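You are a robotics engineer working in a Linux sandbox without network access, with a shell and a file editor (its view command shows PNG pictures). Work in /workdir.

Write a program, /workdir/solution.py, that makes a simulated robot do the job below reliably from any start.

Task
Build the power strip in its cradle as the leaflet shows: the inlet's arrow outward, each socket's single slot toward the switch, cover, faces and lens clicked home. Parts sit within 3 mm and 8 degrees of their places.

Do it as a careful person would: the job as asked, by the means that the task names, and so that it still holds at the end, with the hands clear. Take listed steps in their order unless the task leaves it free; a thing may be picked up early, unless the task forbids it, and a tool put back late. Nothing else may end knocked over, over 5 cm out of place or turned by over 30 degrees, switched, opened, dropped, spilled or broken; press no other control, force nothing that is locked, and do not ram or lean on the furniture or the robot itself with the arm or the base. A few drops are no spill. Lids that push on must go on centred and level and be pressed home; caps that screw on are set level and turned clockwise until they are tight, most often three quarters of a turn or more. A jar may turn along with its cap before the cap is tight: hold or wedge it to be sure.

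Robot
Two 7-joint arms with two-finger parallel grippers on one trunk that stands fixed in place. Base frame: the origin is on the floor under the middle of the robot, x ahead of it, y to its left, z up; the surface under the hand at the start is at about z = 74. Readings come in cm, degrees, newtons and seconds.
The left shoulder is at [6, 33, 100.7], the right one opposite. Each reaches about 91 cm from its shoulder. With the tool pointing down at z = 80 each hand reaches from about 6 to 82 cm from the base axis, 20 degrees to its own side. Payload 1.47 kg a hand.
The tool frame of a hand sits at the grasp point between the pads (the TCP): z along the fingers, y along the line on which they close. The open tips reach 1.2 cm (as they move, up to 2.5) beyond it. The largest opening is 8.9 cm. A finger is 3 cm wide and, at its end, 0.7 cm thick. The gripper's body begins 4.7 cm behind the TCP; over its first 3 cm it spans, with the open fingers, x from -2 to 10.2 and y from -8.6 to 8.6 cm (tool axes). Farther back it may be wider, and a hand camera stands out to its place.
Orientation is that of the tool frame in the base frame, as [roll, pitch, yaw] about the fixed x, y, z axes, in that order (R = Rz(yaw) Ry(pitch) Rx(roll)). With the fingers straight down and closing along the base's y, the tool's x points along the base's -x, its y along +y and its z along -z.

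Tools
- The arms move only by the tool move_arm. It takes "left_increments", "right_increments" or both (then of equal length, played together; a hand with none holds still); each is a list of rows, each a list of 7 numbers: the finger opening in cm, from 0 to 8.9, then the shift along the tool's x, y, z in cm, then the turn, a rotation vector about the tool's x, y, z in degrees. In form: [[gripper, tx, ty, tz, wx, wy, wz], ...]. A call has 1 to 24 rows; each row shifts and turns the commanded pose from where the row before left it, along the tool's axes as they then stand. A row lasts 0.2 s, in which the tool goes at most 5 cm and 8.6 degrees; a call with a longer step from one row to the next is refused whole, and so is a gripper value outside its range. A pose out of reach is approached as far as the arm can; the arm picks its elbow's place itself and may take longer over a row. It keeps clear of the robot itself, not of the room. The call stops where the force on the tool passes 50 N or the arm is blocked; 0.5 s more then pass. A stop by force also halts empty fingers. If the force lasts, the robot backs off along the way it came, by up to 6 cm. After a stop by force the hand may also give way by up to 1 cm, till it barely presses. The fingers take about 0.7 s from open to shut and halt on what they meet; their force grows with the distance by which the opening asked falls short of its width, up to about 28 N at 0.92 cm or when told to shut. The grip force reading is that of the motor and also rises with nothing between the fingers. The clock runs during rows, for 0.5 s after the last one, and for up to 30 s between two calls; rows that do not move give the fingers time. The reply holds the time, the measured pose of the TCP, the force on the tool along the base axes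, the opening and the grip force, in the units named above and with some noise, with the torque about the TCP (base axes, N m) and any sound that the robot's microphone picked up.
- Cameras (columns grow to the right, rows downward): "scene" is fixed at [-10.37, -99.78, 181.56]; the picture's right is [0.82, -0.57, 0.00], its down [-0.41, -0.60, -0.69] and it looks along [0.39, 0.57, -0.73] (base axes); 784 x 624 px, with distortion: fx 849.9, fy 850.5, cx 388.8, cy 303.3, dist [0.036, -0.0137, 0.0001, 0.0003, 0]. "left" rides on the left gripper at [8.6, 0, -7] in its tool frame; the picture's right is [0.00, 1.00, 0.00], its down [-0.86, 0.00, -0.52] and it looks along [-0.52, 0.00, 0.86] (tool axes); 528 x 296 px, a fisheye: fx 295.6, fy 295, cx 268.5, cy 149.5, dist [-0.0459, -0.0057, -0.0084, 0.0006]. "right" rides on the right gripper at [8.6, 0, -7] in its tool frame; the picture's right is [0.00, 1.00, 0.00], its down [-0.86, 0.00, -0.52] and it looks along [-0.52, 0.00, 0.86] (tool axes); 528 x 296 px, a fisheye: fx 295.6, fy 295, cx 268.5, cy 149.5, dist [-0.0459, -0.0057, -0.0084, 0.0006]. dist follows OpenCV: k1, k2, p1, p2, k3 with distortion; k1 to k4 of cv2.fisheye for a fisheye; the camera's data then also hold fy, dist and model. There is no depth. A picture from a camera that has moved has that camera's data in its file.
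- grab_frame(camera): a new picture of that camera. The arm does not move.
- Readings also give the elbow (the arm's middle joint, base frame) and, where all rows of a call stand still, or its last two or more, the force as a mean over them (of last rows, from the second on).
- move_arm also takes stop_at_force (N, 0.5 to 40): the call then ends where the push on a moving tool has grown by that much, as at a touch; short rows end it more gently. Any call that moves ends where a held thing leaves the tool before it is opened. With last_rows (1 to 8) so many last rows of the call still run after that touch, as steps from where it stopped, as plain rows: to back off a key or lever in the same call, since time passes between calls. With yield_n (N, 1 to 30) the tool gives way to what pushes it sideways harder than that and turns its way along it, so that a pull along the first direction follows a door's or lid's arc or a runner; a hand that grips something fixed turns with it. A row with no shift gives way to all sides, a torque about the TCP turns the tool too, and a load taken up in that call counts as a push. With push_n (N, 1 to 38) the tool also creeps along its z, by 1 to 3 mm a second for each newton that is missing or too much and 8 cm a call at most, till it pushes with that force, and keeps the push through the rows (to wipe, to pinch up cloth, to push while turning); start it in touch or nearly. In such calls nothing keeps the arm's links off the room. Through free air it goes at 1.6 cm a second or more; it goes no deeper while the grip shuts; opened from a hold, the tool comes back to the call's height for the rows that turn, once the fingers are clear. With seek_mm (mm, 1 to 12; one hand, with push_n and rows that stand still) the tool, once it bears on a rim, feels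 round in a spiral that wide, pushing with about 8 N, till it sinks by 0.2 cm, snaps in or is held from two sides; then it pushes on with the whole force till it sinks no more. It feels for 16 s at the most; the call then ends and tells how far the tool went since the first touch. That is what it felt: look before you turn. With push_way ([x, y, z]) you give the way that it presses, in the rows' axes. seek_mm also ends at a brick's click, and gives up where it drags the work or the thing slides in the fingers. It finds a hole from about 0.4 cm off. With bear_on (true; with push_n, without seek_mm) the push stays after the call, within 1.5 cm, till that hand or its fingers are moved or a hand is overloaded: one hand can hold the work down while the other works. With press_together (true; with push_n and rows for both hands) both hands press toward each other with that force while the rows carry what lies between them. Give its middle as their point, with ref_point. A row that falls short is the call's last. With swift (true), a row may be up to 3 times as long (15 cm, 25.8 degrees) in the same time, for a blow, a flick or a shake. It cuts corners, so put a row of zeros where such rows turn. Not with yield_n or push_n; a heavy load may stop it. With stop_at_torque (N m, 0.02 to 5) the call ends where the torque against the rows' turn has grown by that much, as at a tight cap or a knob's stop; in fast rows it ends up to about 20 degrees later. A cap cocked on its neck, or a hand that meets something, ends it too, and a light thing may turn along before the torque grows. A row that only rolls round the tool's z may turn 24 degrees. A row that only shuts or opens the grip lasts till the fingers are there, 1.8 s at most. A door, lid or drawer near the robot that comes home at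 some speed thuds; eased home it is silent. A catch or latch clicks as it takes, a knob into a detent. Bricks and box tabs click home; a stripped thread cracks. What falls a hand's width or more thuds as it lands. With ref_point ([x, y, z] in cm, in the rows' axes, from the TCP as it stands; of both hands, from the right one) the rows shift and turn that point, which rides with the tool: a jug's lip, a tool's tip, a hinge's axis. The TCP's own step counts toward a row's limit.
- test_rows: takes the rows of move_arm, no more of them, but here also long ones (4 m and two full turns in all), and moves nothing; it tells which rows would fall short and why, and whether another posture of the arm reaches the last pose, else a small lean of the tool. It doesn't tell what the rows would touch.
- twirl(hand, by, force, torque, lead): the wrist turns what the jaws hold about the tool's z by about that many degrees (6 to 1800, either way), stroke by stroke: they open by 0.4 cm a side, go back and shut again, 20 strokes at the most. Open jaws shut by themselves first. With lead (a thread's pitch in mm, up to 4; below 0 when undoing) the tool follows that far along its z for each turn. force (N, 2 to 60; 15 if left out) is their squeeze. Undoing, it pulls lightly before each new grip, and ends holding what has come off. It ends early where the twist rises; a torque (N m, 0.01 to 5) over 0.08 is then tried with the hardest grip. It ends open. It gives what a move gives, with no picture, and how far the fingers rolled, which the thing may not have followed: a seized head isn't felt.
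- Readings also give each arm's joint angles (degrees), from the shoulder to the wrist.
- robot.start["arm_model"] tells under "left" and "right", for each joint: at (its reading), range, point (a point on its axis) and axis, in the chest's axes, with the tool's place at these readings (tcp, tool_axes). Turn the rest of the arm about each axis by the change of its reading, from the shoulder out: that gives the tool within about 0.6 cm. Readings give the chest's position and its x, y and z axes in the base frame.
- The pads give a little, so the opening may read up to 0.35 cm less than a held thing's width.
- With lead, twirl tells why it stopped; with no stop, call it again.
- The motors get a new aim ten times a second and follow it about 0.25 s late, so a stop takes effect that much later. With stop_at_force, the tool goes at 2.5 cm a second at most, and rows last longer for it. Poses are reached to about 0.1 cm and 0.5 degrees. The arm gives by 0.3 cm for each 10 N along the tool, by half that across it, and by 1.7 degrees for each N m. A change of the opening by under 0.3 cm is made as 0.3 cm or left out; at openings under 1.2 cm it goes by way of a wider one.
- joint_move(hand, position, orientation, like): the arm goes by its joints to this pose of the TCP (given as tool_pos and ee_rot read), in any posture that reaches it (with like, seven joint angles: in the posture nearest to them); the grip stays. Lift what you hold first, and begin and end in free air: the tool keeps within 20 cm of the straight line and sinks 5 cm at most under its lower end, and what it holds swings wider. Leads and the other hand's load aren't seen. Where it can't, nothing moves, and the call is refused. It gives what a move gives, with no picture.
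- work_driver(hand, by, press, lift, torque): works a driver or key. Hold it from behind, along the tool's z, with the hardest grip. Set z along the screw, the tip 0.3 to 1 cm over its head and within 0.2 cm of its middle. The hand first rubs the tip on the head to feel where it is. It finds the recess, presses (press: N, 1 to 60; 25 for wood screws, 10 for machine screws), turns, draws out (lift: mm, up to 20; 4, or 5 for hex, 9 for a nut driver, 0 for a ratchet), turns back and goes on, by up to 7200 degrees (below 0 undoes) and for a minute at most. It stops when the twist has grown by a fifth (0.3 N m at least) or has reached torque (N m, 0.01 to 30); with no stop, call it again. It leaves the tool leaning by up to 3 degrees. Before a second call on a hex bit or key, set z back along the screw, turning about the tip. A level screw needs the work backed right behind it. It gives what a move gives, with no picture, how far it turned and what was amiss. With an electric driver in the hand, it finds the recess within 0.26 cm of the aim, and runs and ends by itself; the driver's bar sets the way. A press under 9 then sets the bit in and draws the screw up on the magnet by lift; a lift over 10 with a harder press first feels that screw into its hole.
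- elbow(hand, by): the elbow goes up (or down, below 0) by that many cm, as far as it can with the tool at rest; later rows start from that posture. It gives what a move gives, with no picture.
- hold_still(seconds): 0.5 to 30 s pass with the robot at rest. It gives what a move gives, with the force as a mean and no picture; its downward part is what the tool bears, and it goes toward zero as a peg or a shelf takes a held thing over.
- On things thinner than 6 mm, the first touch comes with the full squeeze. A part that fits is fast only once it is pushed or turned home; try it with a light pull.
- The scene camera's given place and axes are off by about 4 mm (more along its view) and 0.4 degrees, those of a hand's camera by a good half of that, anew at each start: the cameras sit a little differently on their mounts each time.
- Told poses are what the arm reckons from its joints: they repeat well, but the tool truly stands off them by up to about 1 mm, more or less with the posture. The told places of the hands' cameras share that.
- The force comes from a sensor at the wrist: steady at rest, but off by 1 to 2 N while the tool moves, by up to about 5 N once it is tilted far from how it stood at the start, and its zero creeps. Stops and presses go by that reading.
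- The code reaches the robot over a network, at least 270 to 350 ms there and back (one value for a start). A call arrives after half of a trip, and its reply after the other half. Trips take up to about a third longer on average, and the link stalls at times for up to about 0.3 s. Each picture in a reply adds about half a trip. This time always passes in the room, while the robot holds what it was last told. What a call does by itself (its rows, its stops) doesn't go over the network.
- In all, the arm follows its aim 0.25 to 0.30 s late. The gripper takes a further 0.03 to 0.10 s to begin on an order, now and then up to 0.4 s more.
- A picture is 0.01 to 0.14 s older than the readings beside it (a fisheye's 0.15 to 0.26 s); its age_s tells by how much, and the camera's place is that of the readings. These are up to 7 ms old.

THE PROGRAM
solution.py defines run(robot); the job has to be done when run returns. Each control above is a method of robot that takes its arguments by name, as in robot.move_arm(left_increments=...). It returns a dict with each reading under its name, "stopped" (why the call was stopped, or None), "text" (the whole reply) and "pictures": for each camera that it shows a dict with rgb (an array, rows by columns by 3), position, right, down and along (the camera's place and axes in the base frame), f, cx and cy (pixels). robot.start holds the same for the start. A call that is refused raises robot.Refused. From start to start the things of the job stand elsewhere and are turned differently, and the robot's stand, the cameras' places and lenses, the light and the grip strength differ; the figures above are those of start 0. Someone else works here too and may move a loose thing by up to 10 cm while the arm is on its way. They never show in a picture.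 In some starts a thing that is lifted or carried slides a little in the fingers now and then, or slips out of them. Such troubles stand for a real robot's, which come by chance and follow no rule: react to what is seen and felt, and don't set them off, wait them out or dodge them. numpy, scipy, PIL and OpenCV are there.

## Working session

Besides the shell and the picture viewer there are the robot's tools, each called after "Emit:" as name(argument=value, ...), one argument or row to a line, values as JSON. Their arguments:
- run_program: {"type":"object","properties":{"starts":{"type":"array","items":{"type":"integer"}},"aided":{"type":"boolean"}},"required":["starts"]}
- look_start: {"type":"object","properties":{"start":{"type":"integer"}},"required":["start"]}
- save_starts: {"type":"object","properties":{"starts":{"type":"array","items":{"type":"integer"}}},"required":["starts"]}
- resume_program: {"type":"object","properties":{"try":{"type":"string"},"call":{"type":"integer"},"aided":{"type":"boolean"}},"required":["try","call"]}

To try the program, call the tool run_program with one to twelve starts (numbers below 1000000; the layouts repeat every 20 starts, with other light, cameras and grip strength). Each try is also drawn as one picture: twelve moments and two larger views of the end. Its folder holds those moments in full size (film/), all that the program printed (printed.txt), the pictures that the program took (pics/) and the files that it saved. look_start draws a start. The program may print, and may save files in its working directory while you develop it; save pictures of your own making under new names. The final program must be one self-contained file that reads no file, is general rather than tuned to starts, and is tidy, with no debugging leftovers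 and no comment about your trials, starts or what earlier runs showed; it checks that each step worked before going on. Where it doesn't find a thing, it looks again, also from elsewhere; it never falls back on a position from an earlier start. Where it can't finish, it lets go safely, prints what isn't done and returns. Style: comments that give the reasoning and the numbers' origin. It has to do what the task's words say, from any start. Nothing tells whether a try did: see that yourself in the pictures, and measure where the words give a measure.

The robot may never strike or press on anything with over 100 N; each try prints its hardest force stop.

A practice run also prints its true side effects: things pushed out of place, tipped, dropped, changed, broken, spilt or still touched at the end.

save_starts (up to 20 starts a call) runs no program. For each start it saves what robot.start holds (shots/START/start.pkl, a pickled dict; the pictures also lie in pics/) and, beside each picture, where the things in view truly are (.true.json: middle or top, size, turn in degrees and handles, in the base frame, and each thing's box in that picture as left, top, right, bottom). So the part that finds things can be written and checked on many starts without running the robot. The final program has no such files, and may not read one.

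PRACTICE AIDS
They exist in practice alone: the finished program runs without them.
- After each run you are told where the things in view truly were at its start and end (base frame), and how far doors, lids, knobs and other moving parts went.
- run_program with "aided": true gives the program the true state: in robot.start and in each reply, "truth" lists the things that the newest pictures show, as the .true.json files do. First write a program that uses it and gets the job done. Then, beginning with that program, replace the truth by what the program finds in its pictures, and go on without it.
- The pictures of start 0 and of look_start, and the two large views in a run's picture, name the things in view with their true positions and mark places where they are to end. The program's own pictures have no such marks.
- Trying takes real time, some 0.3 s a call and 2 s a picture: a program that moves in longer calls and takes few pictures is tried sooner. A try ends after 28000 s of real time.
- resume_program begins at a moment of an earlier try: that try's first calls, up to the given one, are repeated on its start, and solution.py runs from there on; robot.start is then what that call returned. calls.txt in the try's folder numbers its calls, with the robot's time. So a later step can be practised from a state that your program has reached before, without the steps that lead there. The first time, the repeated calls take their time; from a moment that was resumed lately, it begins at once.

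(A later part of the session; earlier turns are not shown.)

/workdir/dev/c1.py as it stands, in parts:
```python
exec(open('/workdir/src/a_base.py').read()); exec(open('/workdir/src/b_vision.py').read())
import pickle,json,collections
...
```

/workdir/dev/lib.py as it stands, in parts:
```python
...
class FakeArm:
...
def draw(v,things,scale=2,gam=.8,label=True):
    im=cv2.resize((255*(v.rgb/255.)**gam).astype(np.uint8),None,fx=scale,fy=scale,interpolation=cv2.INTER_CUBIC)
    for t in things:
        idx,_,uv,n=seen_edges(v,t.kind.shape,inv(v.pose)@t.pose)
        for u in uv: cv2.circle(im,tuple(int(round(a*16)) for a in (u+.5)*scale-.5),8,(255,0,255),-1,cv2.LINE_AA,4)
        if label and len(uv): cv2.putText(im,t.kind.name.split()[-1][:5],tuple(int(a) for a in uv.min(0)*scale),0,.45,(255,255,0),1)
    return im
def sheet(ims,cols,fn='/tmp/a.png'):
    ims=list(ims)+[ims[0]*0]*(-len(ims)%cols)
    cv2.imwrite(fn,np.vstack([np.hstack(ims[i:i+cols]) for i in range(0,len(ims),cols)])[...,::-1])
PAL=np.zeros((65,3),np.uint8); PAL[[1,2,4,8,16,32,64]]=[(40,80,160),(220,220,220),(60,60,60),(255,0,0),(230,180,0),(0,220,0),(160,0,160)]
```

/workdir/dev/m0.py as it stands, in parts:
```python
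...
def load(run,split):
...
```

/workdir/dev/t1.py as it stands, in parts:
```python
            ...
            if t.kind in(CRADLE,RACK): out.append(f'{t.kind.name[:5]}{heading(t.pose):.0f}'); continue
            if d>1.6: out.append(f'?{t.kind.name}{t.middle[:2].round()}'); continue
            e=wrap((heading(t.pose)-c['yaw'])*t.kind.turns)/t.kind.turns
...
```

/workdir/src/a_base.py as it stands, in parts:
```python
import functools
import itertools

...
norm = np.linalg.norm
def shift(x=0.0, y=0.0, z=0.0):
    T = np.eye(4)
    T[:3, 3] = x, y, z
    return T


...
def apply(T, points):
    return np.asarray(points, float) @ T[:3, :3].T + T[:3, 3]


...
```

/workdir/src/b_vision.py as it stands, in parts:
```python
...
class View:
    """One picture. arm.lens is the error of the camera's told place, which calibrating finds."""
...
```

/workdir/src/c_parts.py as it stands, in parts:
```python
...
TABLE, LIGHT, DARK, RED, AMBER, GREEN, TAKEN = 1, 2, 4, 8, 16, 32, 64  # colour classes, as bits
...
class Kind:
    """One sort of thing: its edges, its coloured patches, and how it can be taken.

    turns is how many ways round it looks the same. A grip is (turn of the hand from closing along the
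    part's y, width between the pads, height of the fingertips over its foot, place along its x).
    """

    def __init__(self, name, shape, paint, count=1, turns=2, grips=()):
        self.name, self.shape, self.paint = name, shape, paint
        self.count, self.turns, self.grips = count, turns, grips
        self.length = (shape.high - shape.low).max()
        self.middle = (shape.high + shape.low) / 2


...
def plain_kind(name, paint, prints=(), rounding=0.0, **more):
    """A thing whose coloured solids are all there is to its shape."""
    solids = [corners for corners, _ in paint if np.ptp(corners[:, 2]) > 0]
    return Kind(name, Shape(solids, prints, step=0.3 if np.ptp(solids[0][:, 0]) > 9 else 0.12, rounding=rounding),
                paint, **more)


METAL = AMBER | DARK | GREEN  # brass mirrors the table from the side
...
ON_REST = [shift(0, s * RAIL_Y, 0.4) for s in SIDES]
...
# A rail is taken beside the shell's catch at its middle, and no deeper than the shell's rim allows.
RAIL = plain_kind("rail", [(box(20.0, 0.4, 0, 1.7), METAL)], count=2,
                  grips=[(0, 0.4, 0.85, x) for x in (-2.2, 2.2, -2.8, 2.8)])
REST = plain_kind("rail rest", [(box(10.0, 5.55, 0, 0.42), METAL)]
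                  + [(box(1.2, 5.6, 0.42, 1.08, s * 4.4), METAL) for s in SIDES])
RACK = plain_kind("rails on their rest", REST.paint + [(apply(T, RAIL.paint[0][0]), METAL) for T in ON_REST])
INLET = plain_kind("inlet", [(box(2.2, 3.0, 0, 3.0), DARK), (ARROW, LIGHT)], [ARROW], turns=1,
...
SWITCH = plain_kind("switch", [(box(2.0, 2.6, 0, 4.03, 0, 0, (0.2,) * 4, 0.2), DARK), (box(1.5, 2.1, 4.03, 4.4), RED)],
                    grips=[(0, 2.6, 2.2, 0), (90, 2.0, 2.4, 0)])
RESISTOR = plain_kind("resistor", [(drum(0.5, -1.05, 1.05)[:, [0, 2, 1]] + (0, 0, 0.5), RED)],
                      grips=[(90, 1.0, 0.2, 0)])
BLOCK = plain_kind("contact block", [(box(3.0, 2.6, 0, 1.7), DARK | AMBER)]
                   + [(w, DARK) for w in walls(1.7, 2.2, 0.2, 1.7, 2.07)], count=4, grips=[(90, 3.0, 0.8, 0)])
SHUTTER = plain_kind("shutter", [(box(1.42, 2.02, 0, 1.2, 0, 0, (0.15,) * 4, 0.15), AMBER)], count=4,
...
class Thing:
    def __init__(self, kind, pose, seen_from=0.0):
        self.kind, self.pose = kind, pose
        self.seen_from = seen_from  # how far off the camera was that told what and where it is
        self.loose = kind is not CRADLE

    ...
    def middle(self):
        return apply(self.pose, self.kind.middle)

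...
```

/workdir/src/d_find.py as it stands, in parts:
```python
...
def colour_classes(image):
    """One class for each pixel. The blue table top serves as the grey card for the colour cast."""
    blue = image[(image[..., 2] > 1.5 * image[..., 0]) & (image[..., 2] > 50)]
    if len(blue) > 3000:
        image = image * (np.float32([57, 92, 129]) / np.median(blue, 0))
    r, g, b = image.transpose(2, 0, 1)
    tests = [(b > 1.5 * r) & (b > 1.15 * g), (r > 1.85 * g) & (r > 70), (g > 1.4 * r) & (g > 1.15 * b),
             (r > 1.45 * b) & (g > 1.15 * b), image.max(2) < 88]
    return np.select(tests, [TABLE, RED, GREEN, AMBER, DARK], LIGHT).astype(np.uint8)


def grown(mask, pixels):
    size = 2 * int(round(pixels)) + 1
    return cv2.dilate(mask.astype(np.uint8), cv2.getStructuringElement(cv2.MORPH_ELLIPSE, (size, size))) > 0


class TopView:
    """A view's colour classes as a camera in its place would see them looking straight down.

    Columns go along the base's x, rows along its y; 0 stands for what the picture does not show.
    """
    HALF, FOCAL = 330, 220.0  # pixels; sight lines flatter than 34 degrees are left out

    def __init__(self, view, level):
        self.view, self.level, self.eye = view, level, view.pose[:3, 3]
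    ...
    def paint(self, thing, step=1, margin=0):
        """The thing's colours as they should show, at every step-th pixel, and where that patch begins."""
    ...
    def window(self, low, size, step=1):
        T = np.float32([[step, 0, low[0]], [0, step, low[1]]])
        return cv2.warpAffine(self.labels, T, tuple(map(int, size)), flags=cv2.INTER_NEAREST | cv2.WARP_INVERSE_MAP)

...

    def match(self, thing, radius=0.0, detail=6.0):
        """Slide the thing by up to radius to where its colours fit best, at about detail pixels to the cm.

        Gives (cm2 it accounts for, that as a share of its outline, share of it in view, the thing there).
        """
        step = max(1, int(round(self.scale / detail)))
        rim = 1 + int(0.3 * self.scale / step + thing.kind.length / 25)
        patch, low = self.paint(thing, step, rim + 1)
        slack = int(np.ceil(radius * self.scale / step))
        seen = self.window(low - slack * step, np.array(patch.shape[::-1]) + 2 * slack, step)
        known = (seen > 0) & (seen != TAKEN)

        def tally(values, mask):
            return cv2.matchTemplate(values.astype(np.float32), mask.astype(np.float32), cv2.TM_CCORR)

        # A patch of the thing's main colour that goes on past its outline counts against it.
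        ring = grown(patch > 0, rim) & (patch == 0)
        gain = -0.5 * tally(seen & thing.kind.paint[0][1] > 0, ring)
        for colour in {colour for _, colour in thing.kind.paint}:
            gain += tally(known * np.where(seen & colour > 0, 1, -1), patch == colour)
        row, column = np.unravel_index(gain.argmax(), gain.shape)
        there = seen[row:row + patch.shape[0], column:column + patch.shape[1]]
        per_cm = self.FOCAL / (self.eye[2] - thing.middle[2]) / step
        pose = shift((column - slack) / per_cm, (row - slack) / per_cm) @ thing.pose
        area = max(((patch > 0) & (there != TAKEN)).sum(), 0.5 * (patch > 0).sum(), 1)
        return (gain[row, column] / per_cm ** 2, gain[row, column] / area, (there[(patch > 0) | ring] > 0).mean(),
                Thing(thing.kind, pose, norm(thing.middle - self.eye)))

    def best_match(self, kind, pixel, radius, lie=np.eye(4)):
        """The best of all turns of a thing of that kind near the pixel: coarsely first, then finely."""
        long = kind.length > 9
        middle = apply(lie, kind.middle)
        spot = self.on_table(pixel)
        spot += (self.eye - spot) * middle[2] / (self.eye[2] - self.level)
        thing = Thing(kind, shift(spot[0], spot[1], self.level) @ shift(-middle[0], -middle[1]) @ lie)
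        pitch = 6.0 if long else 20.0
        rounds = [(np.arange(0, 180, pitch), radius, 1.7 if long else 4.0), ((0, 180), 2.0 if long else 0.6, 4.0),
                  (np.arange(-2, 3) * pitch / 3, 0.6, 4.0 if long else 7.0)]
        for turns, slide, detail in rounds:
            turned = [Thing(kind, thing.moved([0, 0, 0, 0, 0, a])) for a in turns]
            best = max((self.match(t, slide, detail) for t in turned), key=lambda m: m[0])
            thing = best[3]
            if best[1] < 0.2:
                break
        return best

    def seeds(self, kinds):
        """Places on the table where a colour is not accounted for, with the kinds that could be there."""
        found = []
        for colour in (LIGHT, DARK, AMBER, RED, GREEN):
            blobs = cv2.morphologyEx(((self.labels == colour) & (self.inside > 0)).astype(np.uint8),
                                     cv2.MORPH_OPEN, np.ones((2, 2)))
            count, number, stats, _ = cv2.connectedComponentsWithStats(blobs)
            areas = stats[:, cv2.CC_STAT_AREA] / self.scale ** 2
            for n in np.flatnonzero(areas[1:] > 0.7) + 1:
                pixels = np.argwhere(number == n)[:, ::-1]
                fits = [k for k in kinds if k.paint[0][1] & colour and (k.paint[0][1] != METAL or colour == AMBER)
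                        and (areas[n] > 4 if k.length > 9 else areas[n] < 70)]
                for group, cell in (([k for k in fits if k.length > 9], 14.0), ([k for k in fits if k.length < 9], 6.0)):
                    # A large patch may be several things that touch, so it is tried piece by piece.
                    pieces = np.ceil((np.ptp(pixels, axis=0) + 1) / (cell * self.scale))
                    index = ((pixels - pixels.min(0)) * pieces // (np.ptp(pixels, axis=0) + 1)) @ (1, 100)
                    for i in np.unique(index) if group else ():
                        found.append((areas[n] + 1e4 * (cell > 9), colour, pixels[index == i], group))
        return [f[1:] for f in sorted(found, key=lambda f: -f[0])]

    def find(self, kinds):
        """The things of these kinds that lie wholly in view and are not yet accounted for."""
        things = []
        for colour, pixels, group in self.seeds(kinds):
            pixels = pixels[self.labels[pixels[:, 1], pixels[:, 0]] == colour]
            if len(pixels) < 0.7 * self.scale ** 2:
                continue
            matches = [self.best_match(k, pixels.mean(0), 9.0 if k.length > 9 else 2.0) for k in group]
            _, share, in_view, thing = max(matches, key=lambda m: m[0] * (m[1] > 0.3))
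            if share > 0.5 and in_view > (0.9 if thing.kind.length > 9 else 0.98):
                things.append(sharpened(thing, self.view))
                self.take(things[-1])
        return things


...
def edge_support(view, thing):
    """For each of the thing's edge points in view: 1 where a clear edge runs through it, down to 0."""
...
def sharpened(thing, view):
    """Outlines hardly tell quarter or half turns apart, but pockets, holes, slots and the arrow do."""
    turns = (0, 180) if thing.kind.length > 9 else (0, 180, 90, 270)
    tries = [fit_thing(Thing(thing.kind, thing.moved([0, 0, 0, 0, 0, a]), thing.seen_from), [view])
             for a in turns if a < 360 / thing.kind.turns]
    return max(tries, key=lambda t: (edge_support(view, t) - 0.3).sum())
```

View /tmp/a.png

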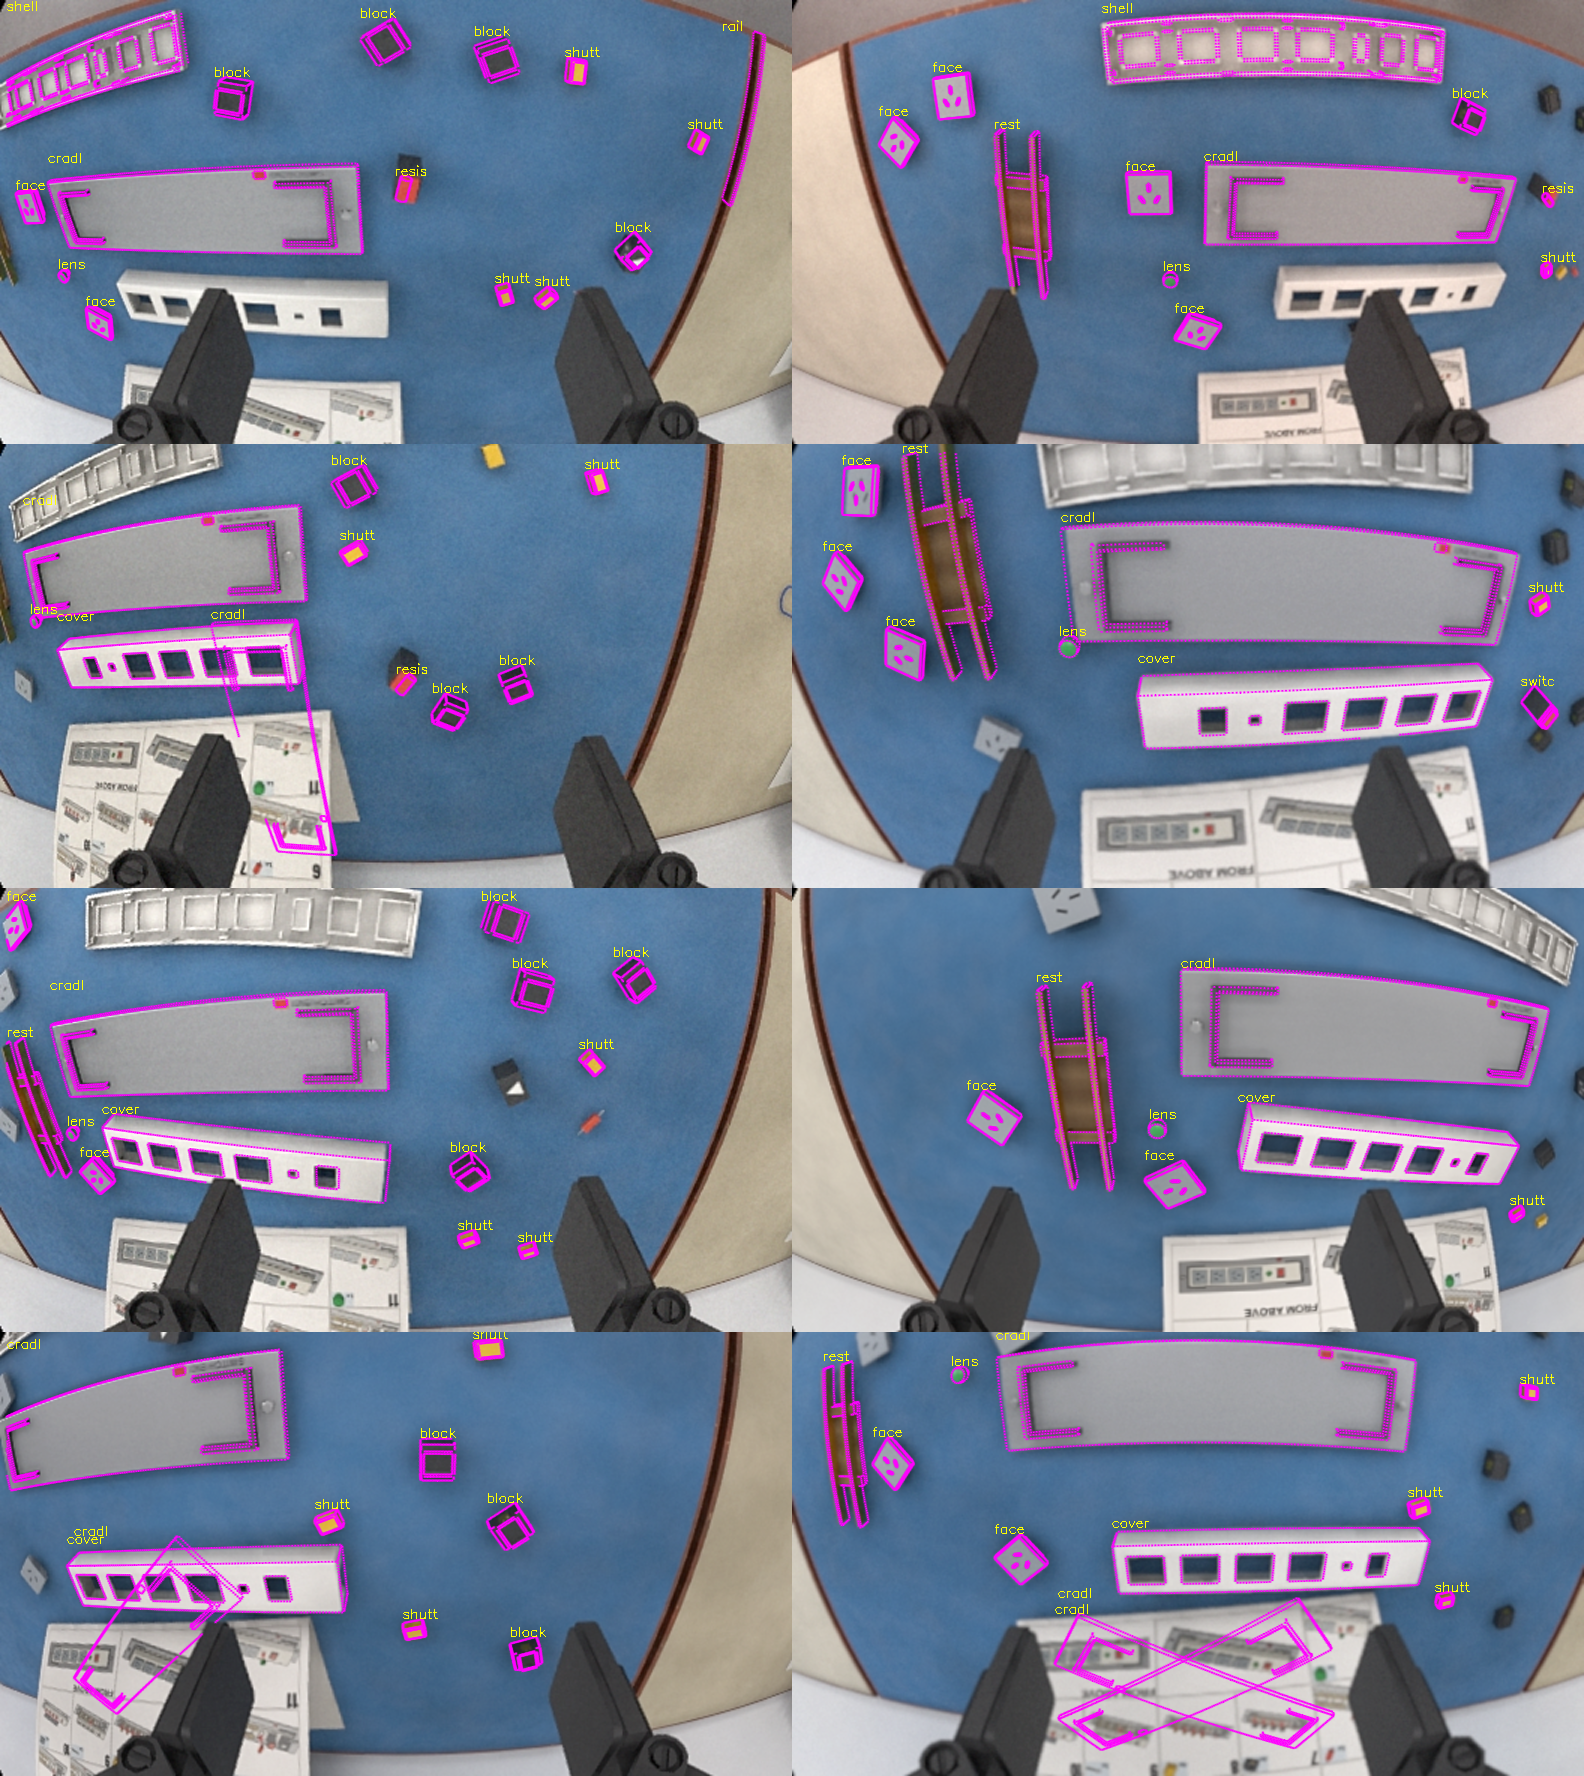

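```bash
cd /workdir; cat > dev/t2.py <<'E'
exec(open('/workdir/dev/lib.py').read())
ims=[]
for s,h in((0,'left'),(2,'left'),(3,'right'),(6,'left')):
    st=pickle.load(open(f'/workdir/shots/{s}/start.pkl','rb'))
    v=View(st['pictures'][h],FakeArm(st,h))
    ims.append(cv2.resize(PAL[colour_classes(v.image)],None,fx=1.5,fy=1.5,interpolation=0))
    if s==0: print(v.image[100:135:3,272].round()); print(v.image[155:180:2,422].round())
sheet(ims,2)
E
python3 - <<'E'
s=open('/workdir/src/d_find.py').read()
s=s.replace("tests = [(b > 1.5 * r) & (b > 1.15 * g),","tests = [(b > 1.5 * r) & (b > 1.15 * g) & (b > 62),")
open('/workdir/src/d_find.py','w').write(s)
E
python3 dev/t2.py
```

```text
[[ 50.  81. 115.]
 [ 39.  56.  75.]
 [ 33.  38.  43.]
 [ 34.  40.  46.]
 [ 34.  38.  46.]
 [ 63.  52.  55.]
 [148.  48.  42.]
 [202.  62.  52.]
 [201.  61.  52.]
 [198.  59.  49.]
 [199.  62.  50.]
 [180.  65.  64.]]
[[ 49.  72.  98.]
 [ 30.  43.  57.]
 [ 23.  27.  34.]
 [ 24.  29.  35.]
 [ 27.  31.  36.]
 [ 27.  30.  34.]
 [ 36.  38.  42.]
 [ 47.  48.  50.]
 [ 53.  54.  54.]
 [112. 112. 110.]
 [142. 143. 139.]
 [ 55.  54.  55.]
 [ 51.  53.  54.]]
```

View /tmp/a.png

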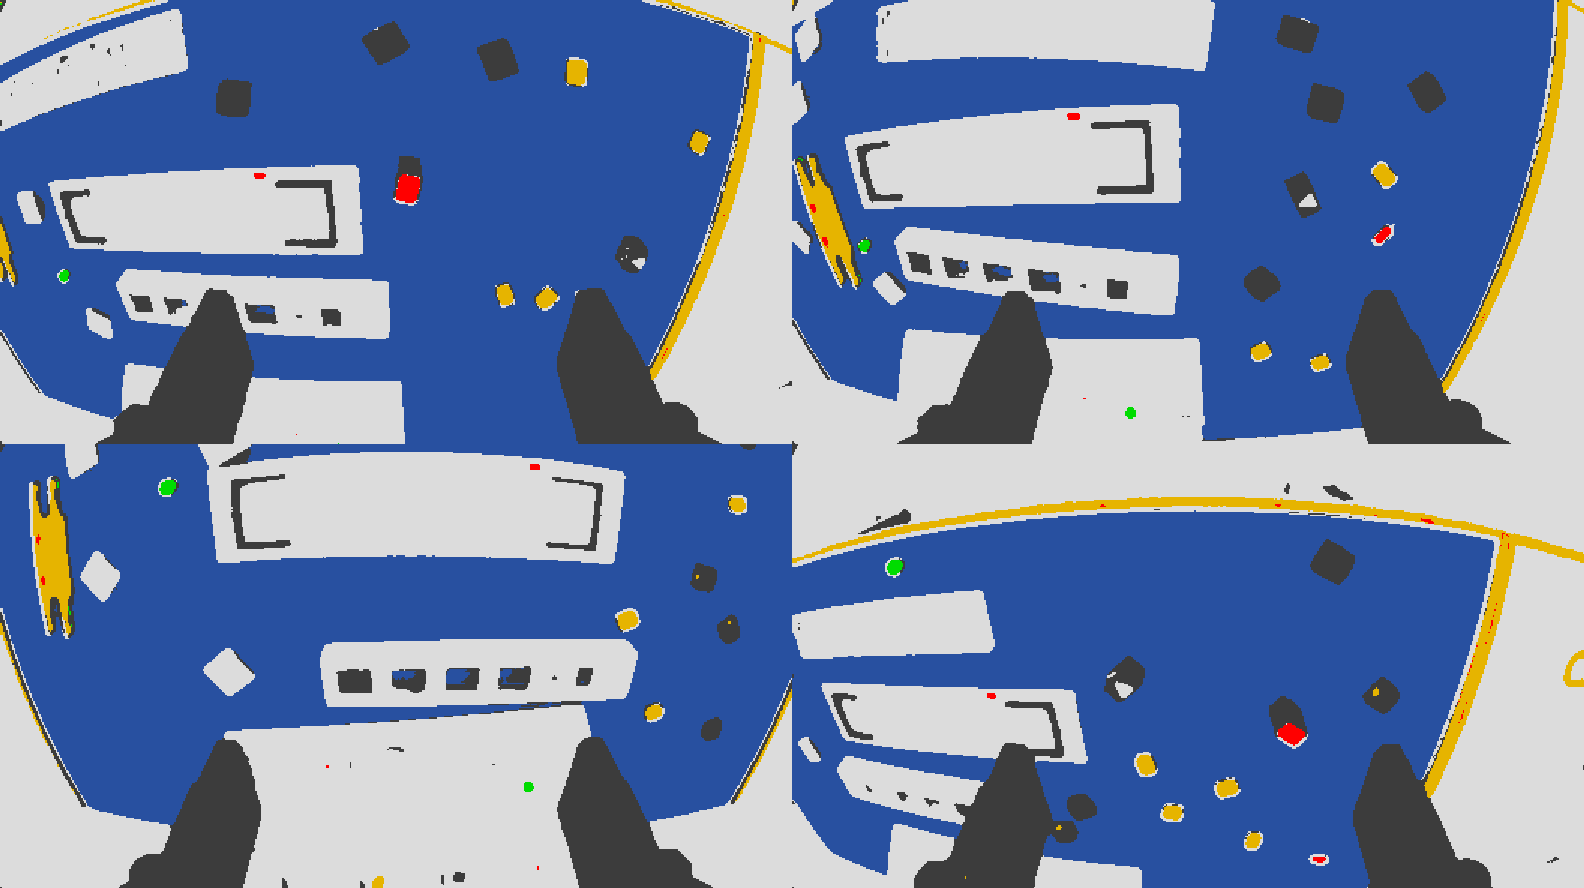

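```bash
cd /workdir; python3 - <<'E'
s=open('/workdir/src/d_find.py').read()
s=s.replace('''    return np.select(tests, [TABLE, RED, GREEN, AMBER, DARK], LIGHT).astype(np.uint8)
''','''    labels = np.select(tests, [TABLE, RED, GREEN, AMBER, DARK], LIGHT).astype(np.uint8)
    fringe = (labels == LIGHT) & grown(labels == TABLE, 2)  # a strong colour blurred into the blue looks grey
    for colour in (RED, GREEN, AMBER):
        labels[fringe & grown(labels == colour, 1)] = colour
    return labels
''')
s=s.replace('''class TopView:''','''Match = collections.namedtuple("Match", "gain share in_view free thing")


class TopView:''')
a=s.index("    def match(self"); b=s.index("    def best_match(")
s=s[:a]+'''    def match(self, thing, radius=0.0, detail=6.0):
        """Slide the thing by up to radius to where its colours fit best, at about detail pixels to the cm.

        gain is the cm2 of the right colour less those of a wrong one, and share that as a part of its
        outline; in_view is the part of it that the picture covers, free that of its rim that is table.
        """
        step = max(1, int(round(self.scale / detail)))
        rim = 1 + int(0.4 * self.scale / step + thing.kind.length / 25)
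        patch, low = self.paint(thing, step, rim + 1)
        slack = int(np.ceil(radius * self.scale / step))
        seen = self.window(low - slack * step, np.array(patch.shape[::-1]) + 2 * slack, step)
        known = (seen > 0) & (seen != TAKEN)

        def tally(values, mask):
            return cv2.matchTemplate(values.astype(np.float32), mask.astype(np.float32), cv2.TM_CCORR)

        # Colour that goes on past the outline counts against the thing; its marks count double.
        ring, main = grown(patch > 0, rim) & (patch == 0), thing.kind.paint[0][1]
        gain = -0.5 * tally(known & (seen != TABLE), ring)
        for colour in {colour for _, colour in thing.kind.paint}:
            gain += tally(known * np.where(seen & colour > 0, 1, -1), patch == colour) * (1 if colour & main else 2)
        row, column = np.unravel_index(gain.argmax(), gain.shape)
        there = seen[row:row + patch.shape[0], column:column + patch.shape[1]]
        per_cm = self.FOCAL / (self.eye[2] - thing.middle[2]) / step
        pose = shift((column - slack) / per_cm, (row - slack) / per_cm) @ thing.pose
        area = max(((patch > 0) & (there != TAKEN)).sum(), 0.5 * (patch > 0).sum(), 1)
        return Match(gain[row, column] / per_cm ** 2, gain[row, column] / area, (there[(patch > 0) | ring] > 0).mean(),
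                     np.isin(there[ring], (TABLE, TAKEN)).mean(), Thing(thing.kind, pose, norm(thing.middle - self.eye)))

'''+s[b:]
s=s.replace('''            best = max((self.match(t, slide, detail) for t in turned), key=lambda m: m[0])
            thing = best[3]
            if best[1] < 0.2:
                break
''','''            best = max((self.match(t, slide, detail) for t in turned), key=lambda m: m.gain)
            thing = best.thing
            if best.share < 0.2 or best.free < 0.3:
                break
''')
s=s.replace('''[k for k in kinds if k.paint[0][1] & colour and (k.paint[0][1] != METAL or colour == AMBER)
                        and (areas[n] > 4 if k.length > 9 else areas[n] < 70)]''','''[k for k in kinds if k.telltale & colour and (areas[n] > 4 if k.length > 9 else areas[n] < 70)]''')
s=s.replace('''9.0 if k.length > 9 else 2.0) for k in group]
            _, share, in_view, thing = max(matches, key=lambda m: m[0] * (m[1] > 0.3))
            if share > 0.5 and in_view > (0.9 if thing.kind.length > 9 else 0.98):
                things.append(sharpened(thing, self.view))
''','''9.0 if k.length > 9 else 2.5) for k in group]
            best = max(matches, key=lambda m: m.gain * (m.share > 0.3 and m.free > 0.3))
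            if best.share > 0.5 and best.free > 0.55 and best.in_view > (0.9 if best.thing.kind.length > 9 else 0.98):
                things.append(sharpened(best.thing, self.view))
''')
open('/workdir/src/d_find.py','w').write(s)
s=open('/workdir/src/c_parts.py').read()
s=s.replace('''    turns is how many ways round it looks the same. A grip is (turn of the hand from closing along the
    part's y, width between the pads, height of the fingertips over its foot, place along its x).
''','''    It is looked for where its telltale colours show. turns is how many ways round it looks the same.
    A grip is (turn of the hand from closing along the part's y, width between the pads, height of the
    fingertips over its foot, place along its x).
''')
s=s.replace('''def __init__(self, name, shape, paint, count=1, turns=2, grips=()):
        self.name, self.shape, self.paint = name, shape, paint
''','''def __init__(self, name, shape, paint, telltale=None, count=1, turns=2, grips=()):
        self.name, self.shape, self.paint, self.telltale = name, shape, paint, telltale or paint[0][1]
''')
s=s.replace('''METAL)], count=2,''','''METAL)], telltale=AMBER, count=2,''')
s=s.replace('''RACK = plain_kind("rails on their rest", REST.paint + [(apply(T, RAIL.paint[0][0]), METAL) for T in ON_REST])''','''RACK = plain_kind("rails on their rest", REST.paint + [(apply(T, RAIL.paint[0][0]), METAL) for T in ON_REST],
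                  telltale=AMBER)''')
s=s.replace('''RED)],
                    grips=[(0, 2.6''','''RED)],
                    telltale=DARK | RED, grips=[(0, 2.6''')
s=s.replace('''1.7, 2.07)], count=4, grips''','''1.7, 2.07)], telltale=DARK, count=4,
                   grips''')
open('/workdir/src/c_parts.py','w').write(s)
s=open('/workdir/src/a_base.py').read()
s=s.replace("import functools\n","import collections\nimport functools\n")
open('/workdir/src/a_base.py','w').write(s)
E
sed -i "s/if d>1.6: out.append/if d>1.6 and t.kind in(FACE,LENS): continue\n            if d>1.6: out.append/" dev/t1.py
export OMP_NUM_THREADS=1; (python3 dev/t1.py $(seq 10 19) > /tmp/o2 &  python3 dev/t1.py $(seq 0 9) >/tmp/o1; wait); cat /tmp/o1 /tmp/o2
```

```text
0 left 14 3.0s ['cradl-90']
0 right 11 4.3s ['cradl-90', 'rails173']
1 left 9 4.9s ['cradl-91']
1 right 9 4.7s ['cradl-90', 'rails2']
2 left 15 4.3s ['cradl-90', 'rails1', 'YAW resistor -9 at 46']
2 right 7 3.9s ['cradl-90', 'rails0']
3 left 7 3.0s ['cradl-90', 'YAW shutter 23 at 45']
3 right 12 4.3s ['cradl-90', 'rails173']
4 left 8 3.4s ['cradl-90']
4 right 12 5.1s ['cradl-90', 'rails170']
5 left 9 2.2s ['cradl-90']
5 right 13 4.7s ['cradl-90', 'rails168']
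6 left 9 1.8s ['cradl-90', 'YAW contact block -9 at 53']
6 right 9 3.4s ['cradl-90', 'cradl88', 'rails0']
7 left 9 2.7s []
7 right 8 4.1s ['rails1']
8 left 10 3.2s ['cradl-90']
8 right 12 5.7s ['cradl-90']
9 left 15 4.8s ['cradl-90']
9 right 14 5.8s ['cradl-90', 'rails173']
10 left 14 4.0s ['cradl-90']
10 right 12 4.7s ['cradl-90', 'rails151']
11 left 11 2.9s ['cradl-90']
11 right 16 4.8s ['cradl-90', '?cover[ 63. -10.]', '?cover[57. -4.]']
12 left 13 4.8s ['cradl-90']
12 right 11 4.2s ['cradl-90', 'rails157']
13 left 12 5.0s ['cradl-90']
13 right 8 3.6s ['cradl-90', 'rails173']
14 left 11 5.0s ['cradl-90']
14 right 14 5.3s ['cradl-90', 'rails11', 'YAW shutter 9 at 60']
15 left 9 3.5s ['cradl-90']
15 right 12 6.5s ['rails1']
16 left 12 4.2s ['cradl-90']
16 right 13 2.9s ['cradl-90', '?cover[ 61. -25.]', 'rails176', 'YAW shutter 27 at 60']
17 left 10 2.6s ['cradl-90']
17 right 12 5.6s ['cradl-90', 'rails35', 'YAW contact block 67 at 69', 'YAW contact block 85 at 62']
18 left 7 2.7s []
18 right 14 5.7s ['cradl-90', 'rails5']
19 left 11 3.1s ['cradl-90']
19 right 10 4.8s ['cradl-90', 'rails174']
```

```bash
cd /workdir; cat > dev/t3.py <<'E'
exec(open('/workdir/dev/lib.py').read())
ims=[]
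for s,h in((6,'right'),(11,'right'),(16,'right'),(15,'right')):
    st=pickle.load(open(f'/workdir/shots/{s}/start.pkl','rb'))
    v=View(st['pictures'][h],FakeArm(st,h))
    top=TopView(v,74.0); th=top.find(LONG_KINDS+SMALL_KINDS); top=TopView(v,74.0)
    for t in th:
        m=top.match(t); print(s,t.kind.name,t.middle[:2],f'{t.seen_from:.0f} share {m.share:.2f} free {m.free:.2f} view {m.in_view:.2f} sup {edge_support(v,t).mean():.2f}')
    ims.append(draw(v,th,1.5))
sheet(ims,2)
E
python3 dev/t3.py
```

```text
6 cradle [61.65 -3.57] 46 share 0.93 free 0.86 view 0.99 sup 0.66
6 cradle [ 75.08 -11.51] 54 share 0.52 free 0.74 view 0.91 sup 0.29
6 shell [49.75 -8.27] 40 share 0.97 free 0.78 view 1.00 sup 0.61
6 rails on their rest [ 58.77 -43.04] 54 share 0.80 free 0.71 view 1.00 sup 0.72
6 socket face [ 71.98 -52.89] 67 share 0.71 free 0.91 view 1.00 sup 0.53
6 socket face [ 54.87 -32.65] 47 share 0.86 free 0.90 view 1.00 sup 0.76
6 socket face [ 46.8  -29.31] 43 share 0.87 free 0.93 view 1.00 sup 0.72
6 switch [59.26 35.88] 63 share 0.86 free 0.86 view 1.00 sup 0.75
6 lens [43.03 -1.59] 39 share 0.83 free 0.77 view 1.00 sup 0.76
11 cradle [51.85 -3.35] 47 share 0.96 free 0.93 view 1.00 sup 0.61
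11 cover [63.44 -9.73] 53 share 0.44 free 0.67 view 0.99 sup 0.60
11 cover [56.78 -4.19] 49 share 0.57 free 0.11 view 0.97 sup 0.21
11 shell [37.01 -0.16] 43 share 0.97 free 0.79 view 1.00 sup 0.70
11 socket face [ 54.21 -30.94] 52 share 0.89 free 0.96 view 1.00 sup 0.66
11 socket face [ 65.58 -26.41] 57 share 0.80 free 0.92 view 1.00 sup 0.73
11 socket face [ 41.03 -28.63] 46 share 0.92 free 0.92 view 1.00 sup 0.81
11 inlet [47.75 40.25] 68 share 0.54 free 0.99 view 1.00 sup 0.72
11 contact block [53.94 33.9 ] 66 share 0.54 free 1.00 view 1.00 sup 0.69
11 contact block [63.11 27.94] 66 share 0.62 free 1.00 view 1.00 sup 0.62
11 contact block [38.6  35.71] 63 share 0.56 free 1.00 view 1.00 sup 0.73
11 contact block [47.13 18.62] 54 share 0.62 free 1.00 view 1.00 sup 0.72
11 shutter [54.88 23.75] 60 share 0.73 free 0.62 view 1.00 sup 0.75
11 shutter [59.19 36.6 ] 70 share 0.63 free 0.47 view 1.00 sup 0.87
11 shutter [45.62 28.93] 60 share 0.76 free 0.59 view 1.00 sup 0.70
11 lens [ 43.84 -54.85] 61 share 0.66 free 0.74 view 1.00 sup 0.90
16 cradle [ 51.78 -18.59] 39 share 0.90 free 0.83 view 1.00 sup 0.64
16 cover [ 60.62 -25.09] 44 share 0.44 free 0.53 view 0.91 sup 0.63
16 shell [ 40.81 -20.87] 35 share 0.97 free 0.91 view 1.00 sup 0.80
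16 rails on their rest [ 52.7  -47.78] 48 share 0.85 free 0.76 view 1.00 sup 0.88
16 socket face [ 59.77 -58.48] 59 share 0.62 free 0.96 view 1.00 sup 0.81
16 socket face [ 68.51 -22.56] 49 share 0.61 free 0.74 view 1.00 sup 0.79
16 socket face [ 37.  -44.8] 43 share 0.73 free 0.96 view 1.00 sup 0.91
16 contact block [46.89 13.28] 50 share 0.71 free 0.99 view 1.00 sup 0.74
16 contact block [47.24 19.46] 54 share 0.69 free 0.99 view 1.00 sup 0.84
16 shutter [61.41 19.79] 60 share 0.62 free 0.50 view 1.00 sup 0.63
16 shutter [54.79 25.49] 62 share 0.63 free 0.54 view 1.00 sup 0.76
16 shutter [34.48 -3.97] 38 share 0.79 free 0.80 view 1.00 sup 0.79
16 lens [ 34.47 -39.85] 40 share 0.69 free 0.82 view 1.00 sup 0.91
15 rails on their rest [ 39.9  -43.93] 52 share 0.80 free 0.55 view 0.92 sup 0.86
15 socket face [ 61.52 -29.89] 50 share 0.80 free 0.97 view 1.00 sup 0.73
15 socket face [ 49.51 -28.13] 44 share 0.83 free 0.98 view 1.00 sup 0.71
15 socket face [ 40.93 -53.42] 59 share 0.62 free 0.79 view 1.00 sup 0.68
15 contact block [34.49 32.84] 54 share 0.78 free 0.87 view 1.00 sup 0.75
15 contact block [54.56 34.  ] 57 share 0.70 free 0.99 view 1.00 sup 0.79
15 contact block [42.59 23.42] 47 share 0.71 free 1.00 view 1.00 sup 0.72
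15 shutter [67.18 25.23] 57 share 0.68 free 0.58 view 1.00 sup 0.70
15 shutter [55.28 22.51] 50 share 0.78 free 0.65 view 1.00 sup 0.84
15 shutter [47.75  7.2 ] 41 share 0.73 free 0.74 view 1.00 sup 0.55
15 lens [ 60.98 -22.99] 46 share 0.75 free 0.77 view 1.00 sup 0.89
15 resistor [50.25 20.  ] 47 share 0.56 free 0.69 view 1.00 sup 0.80
```

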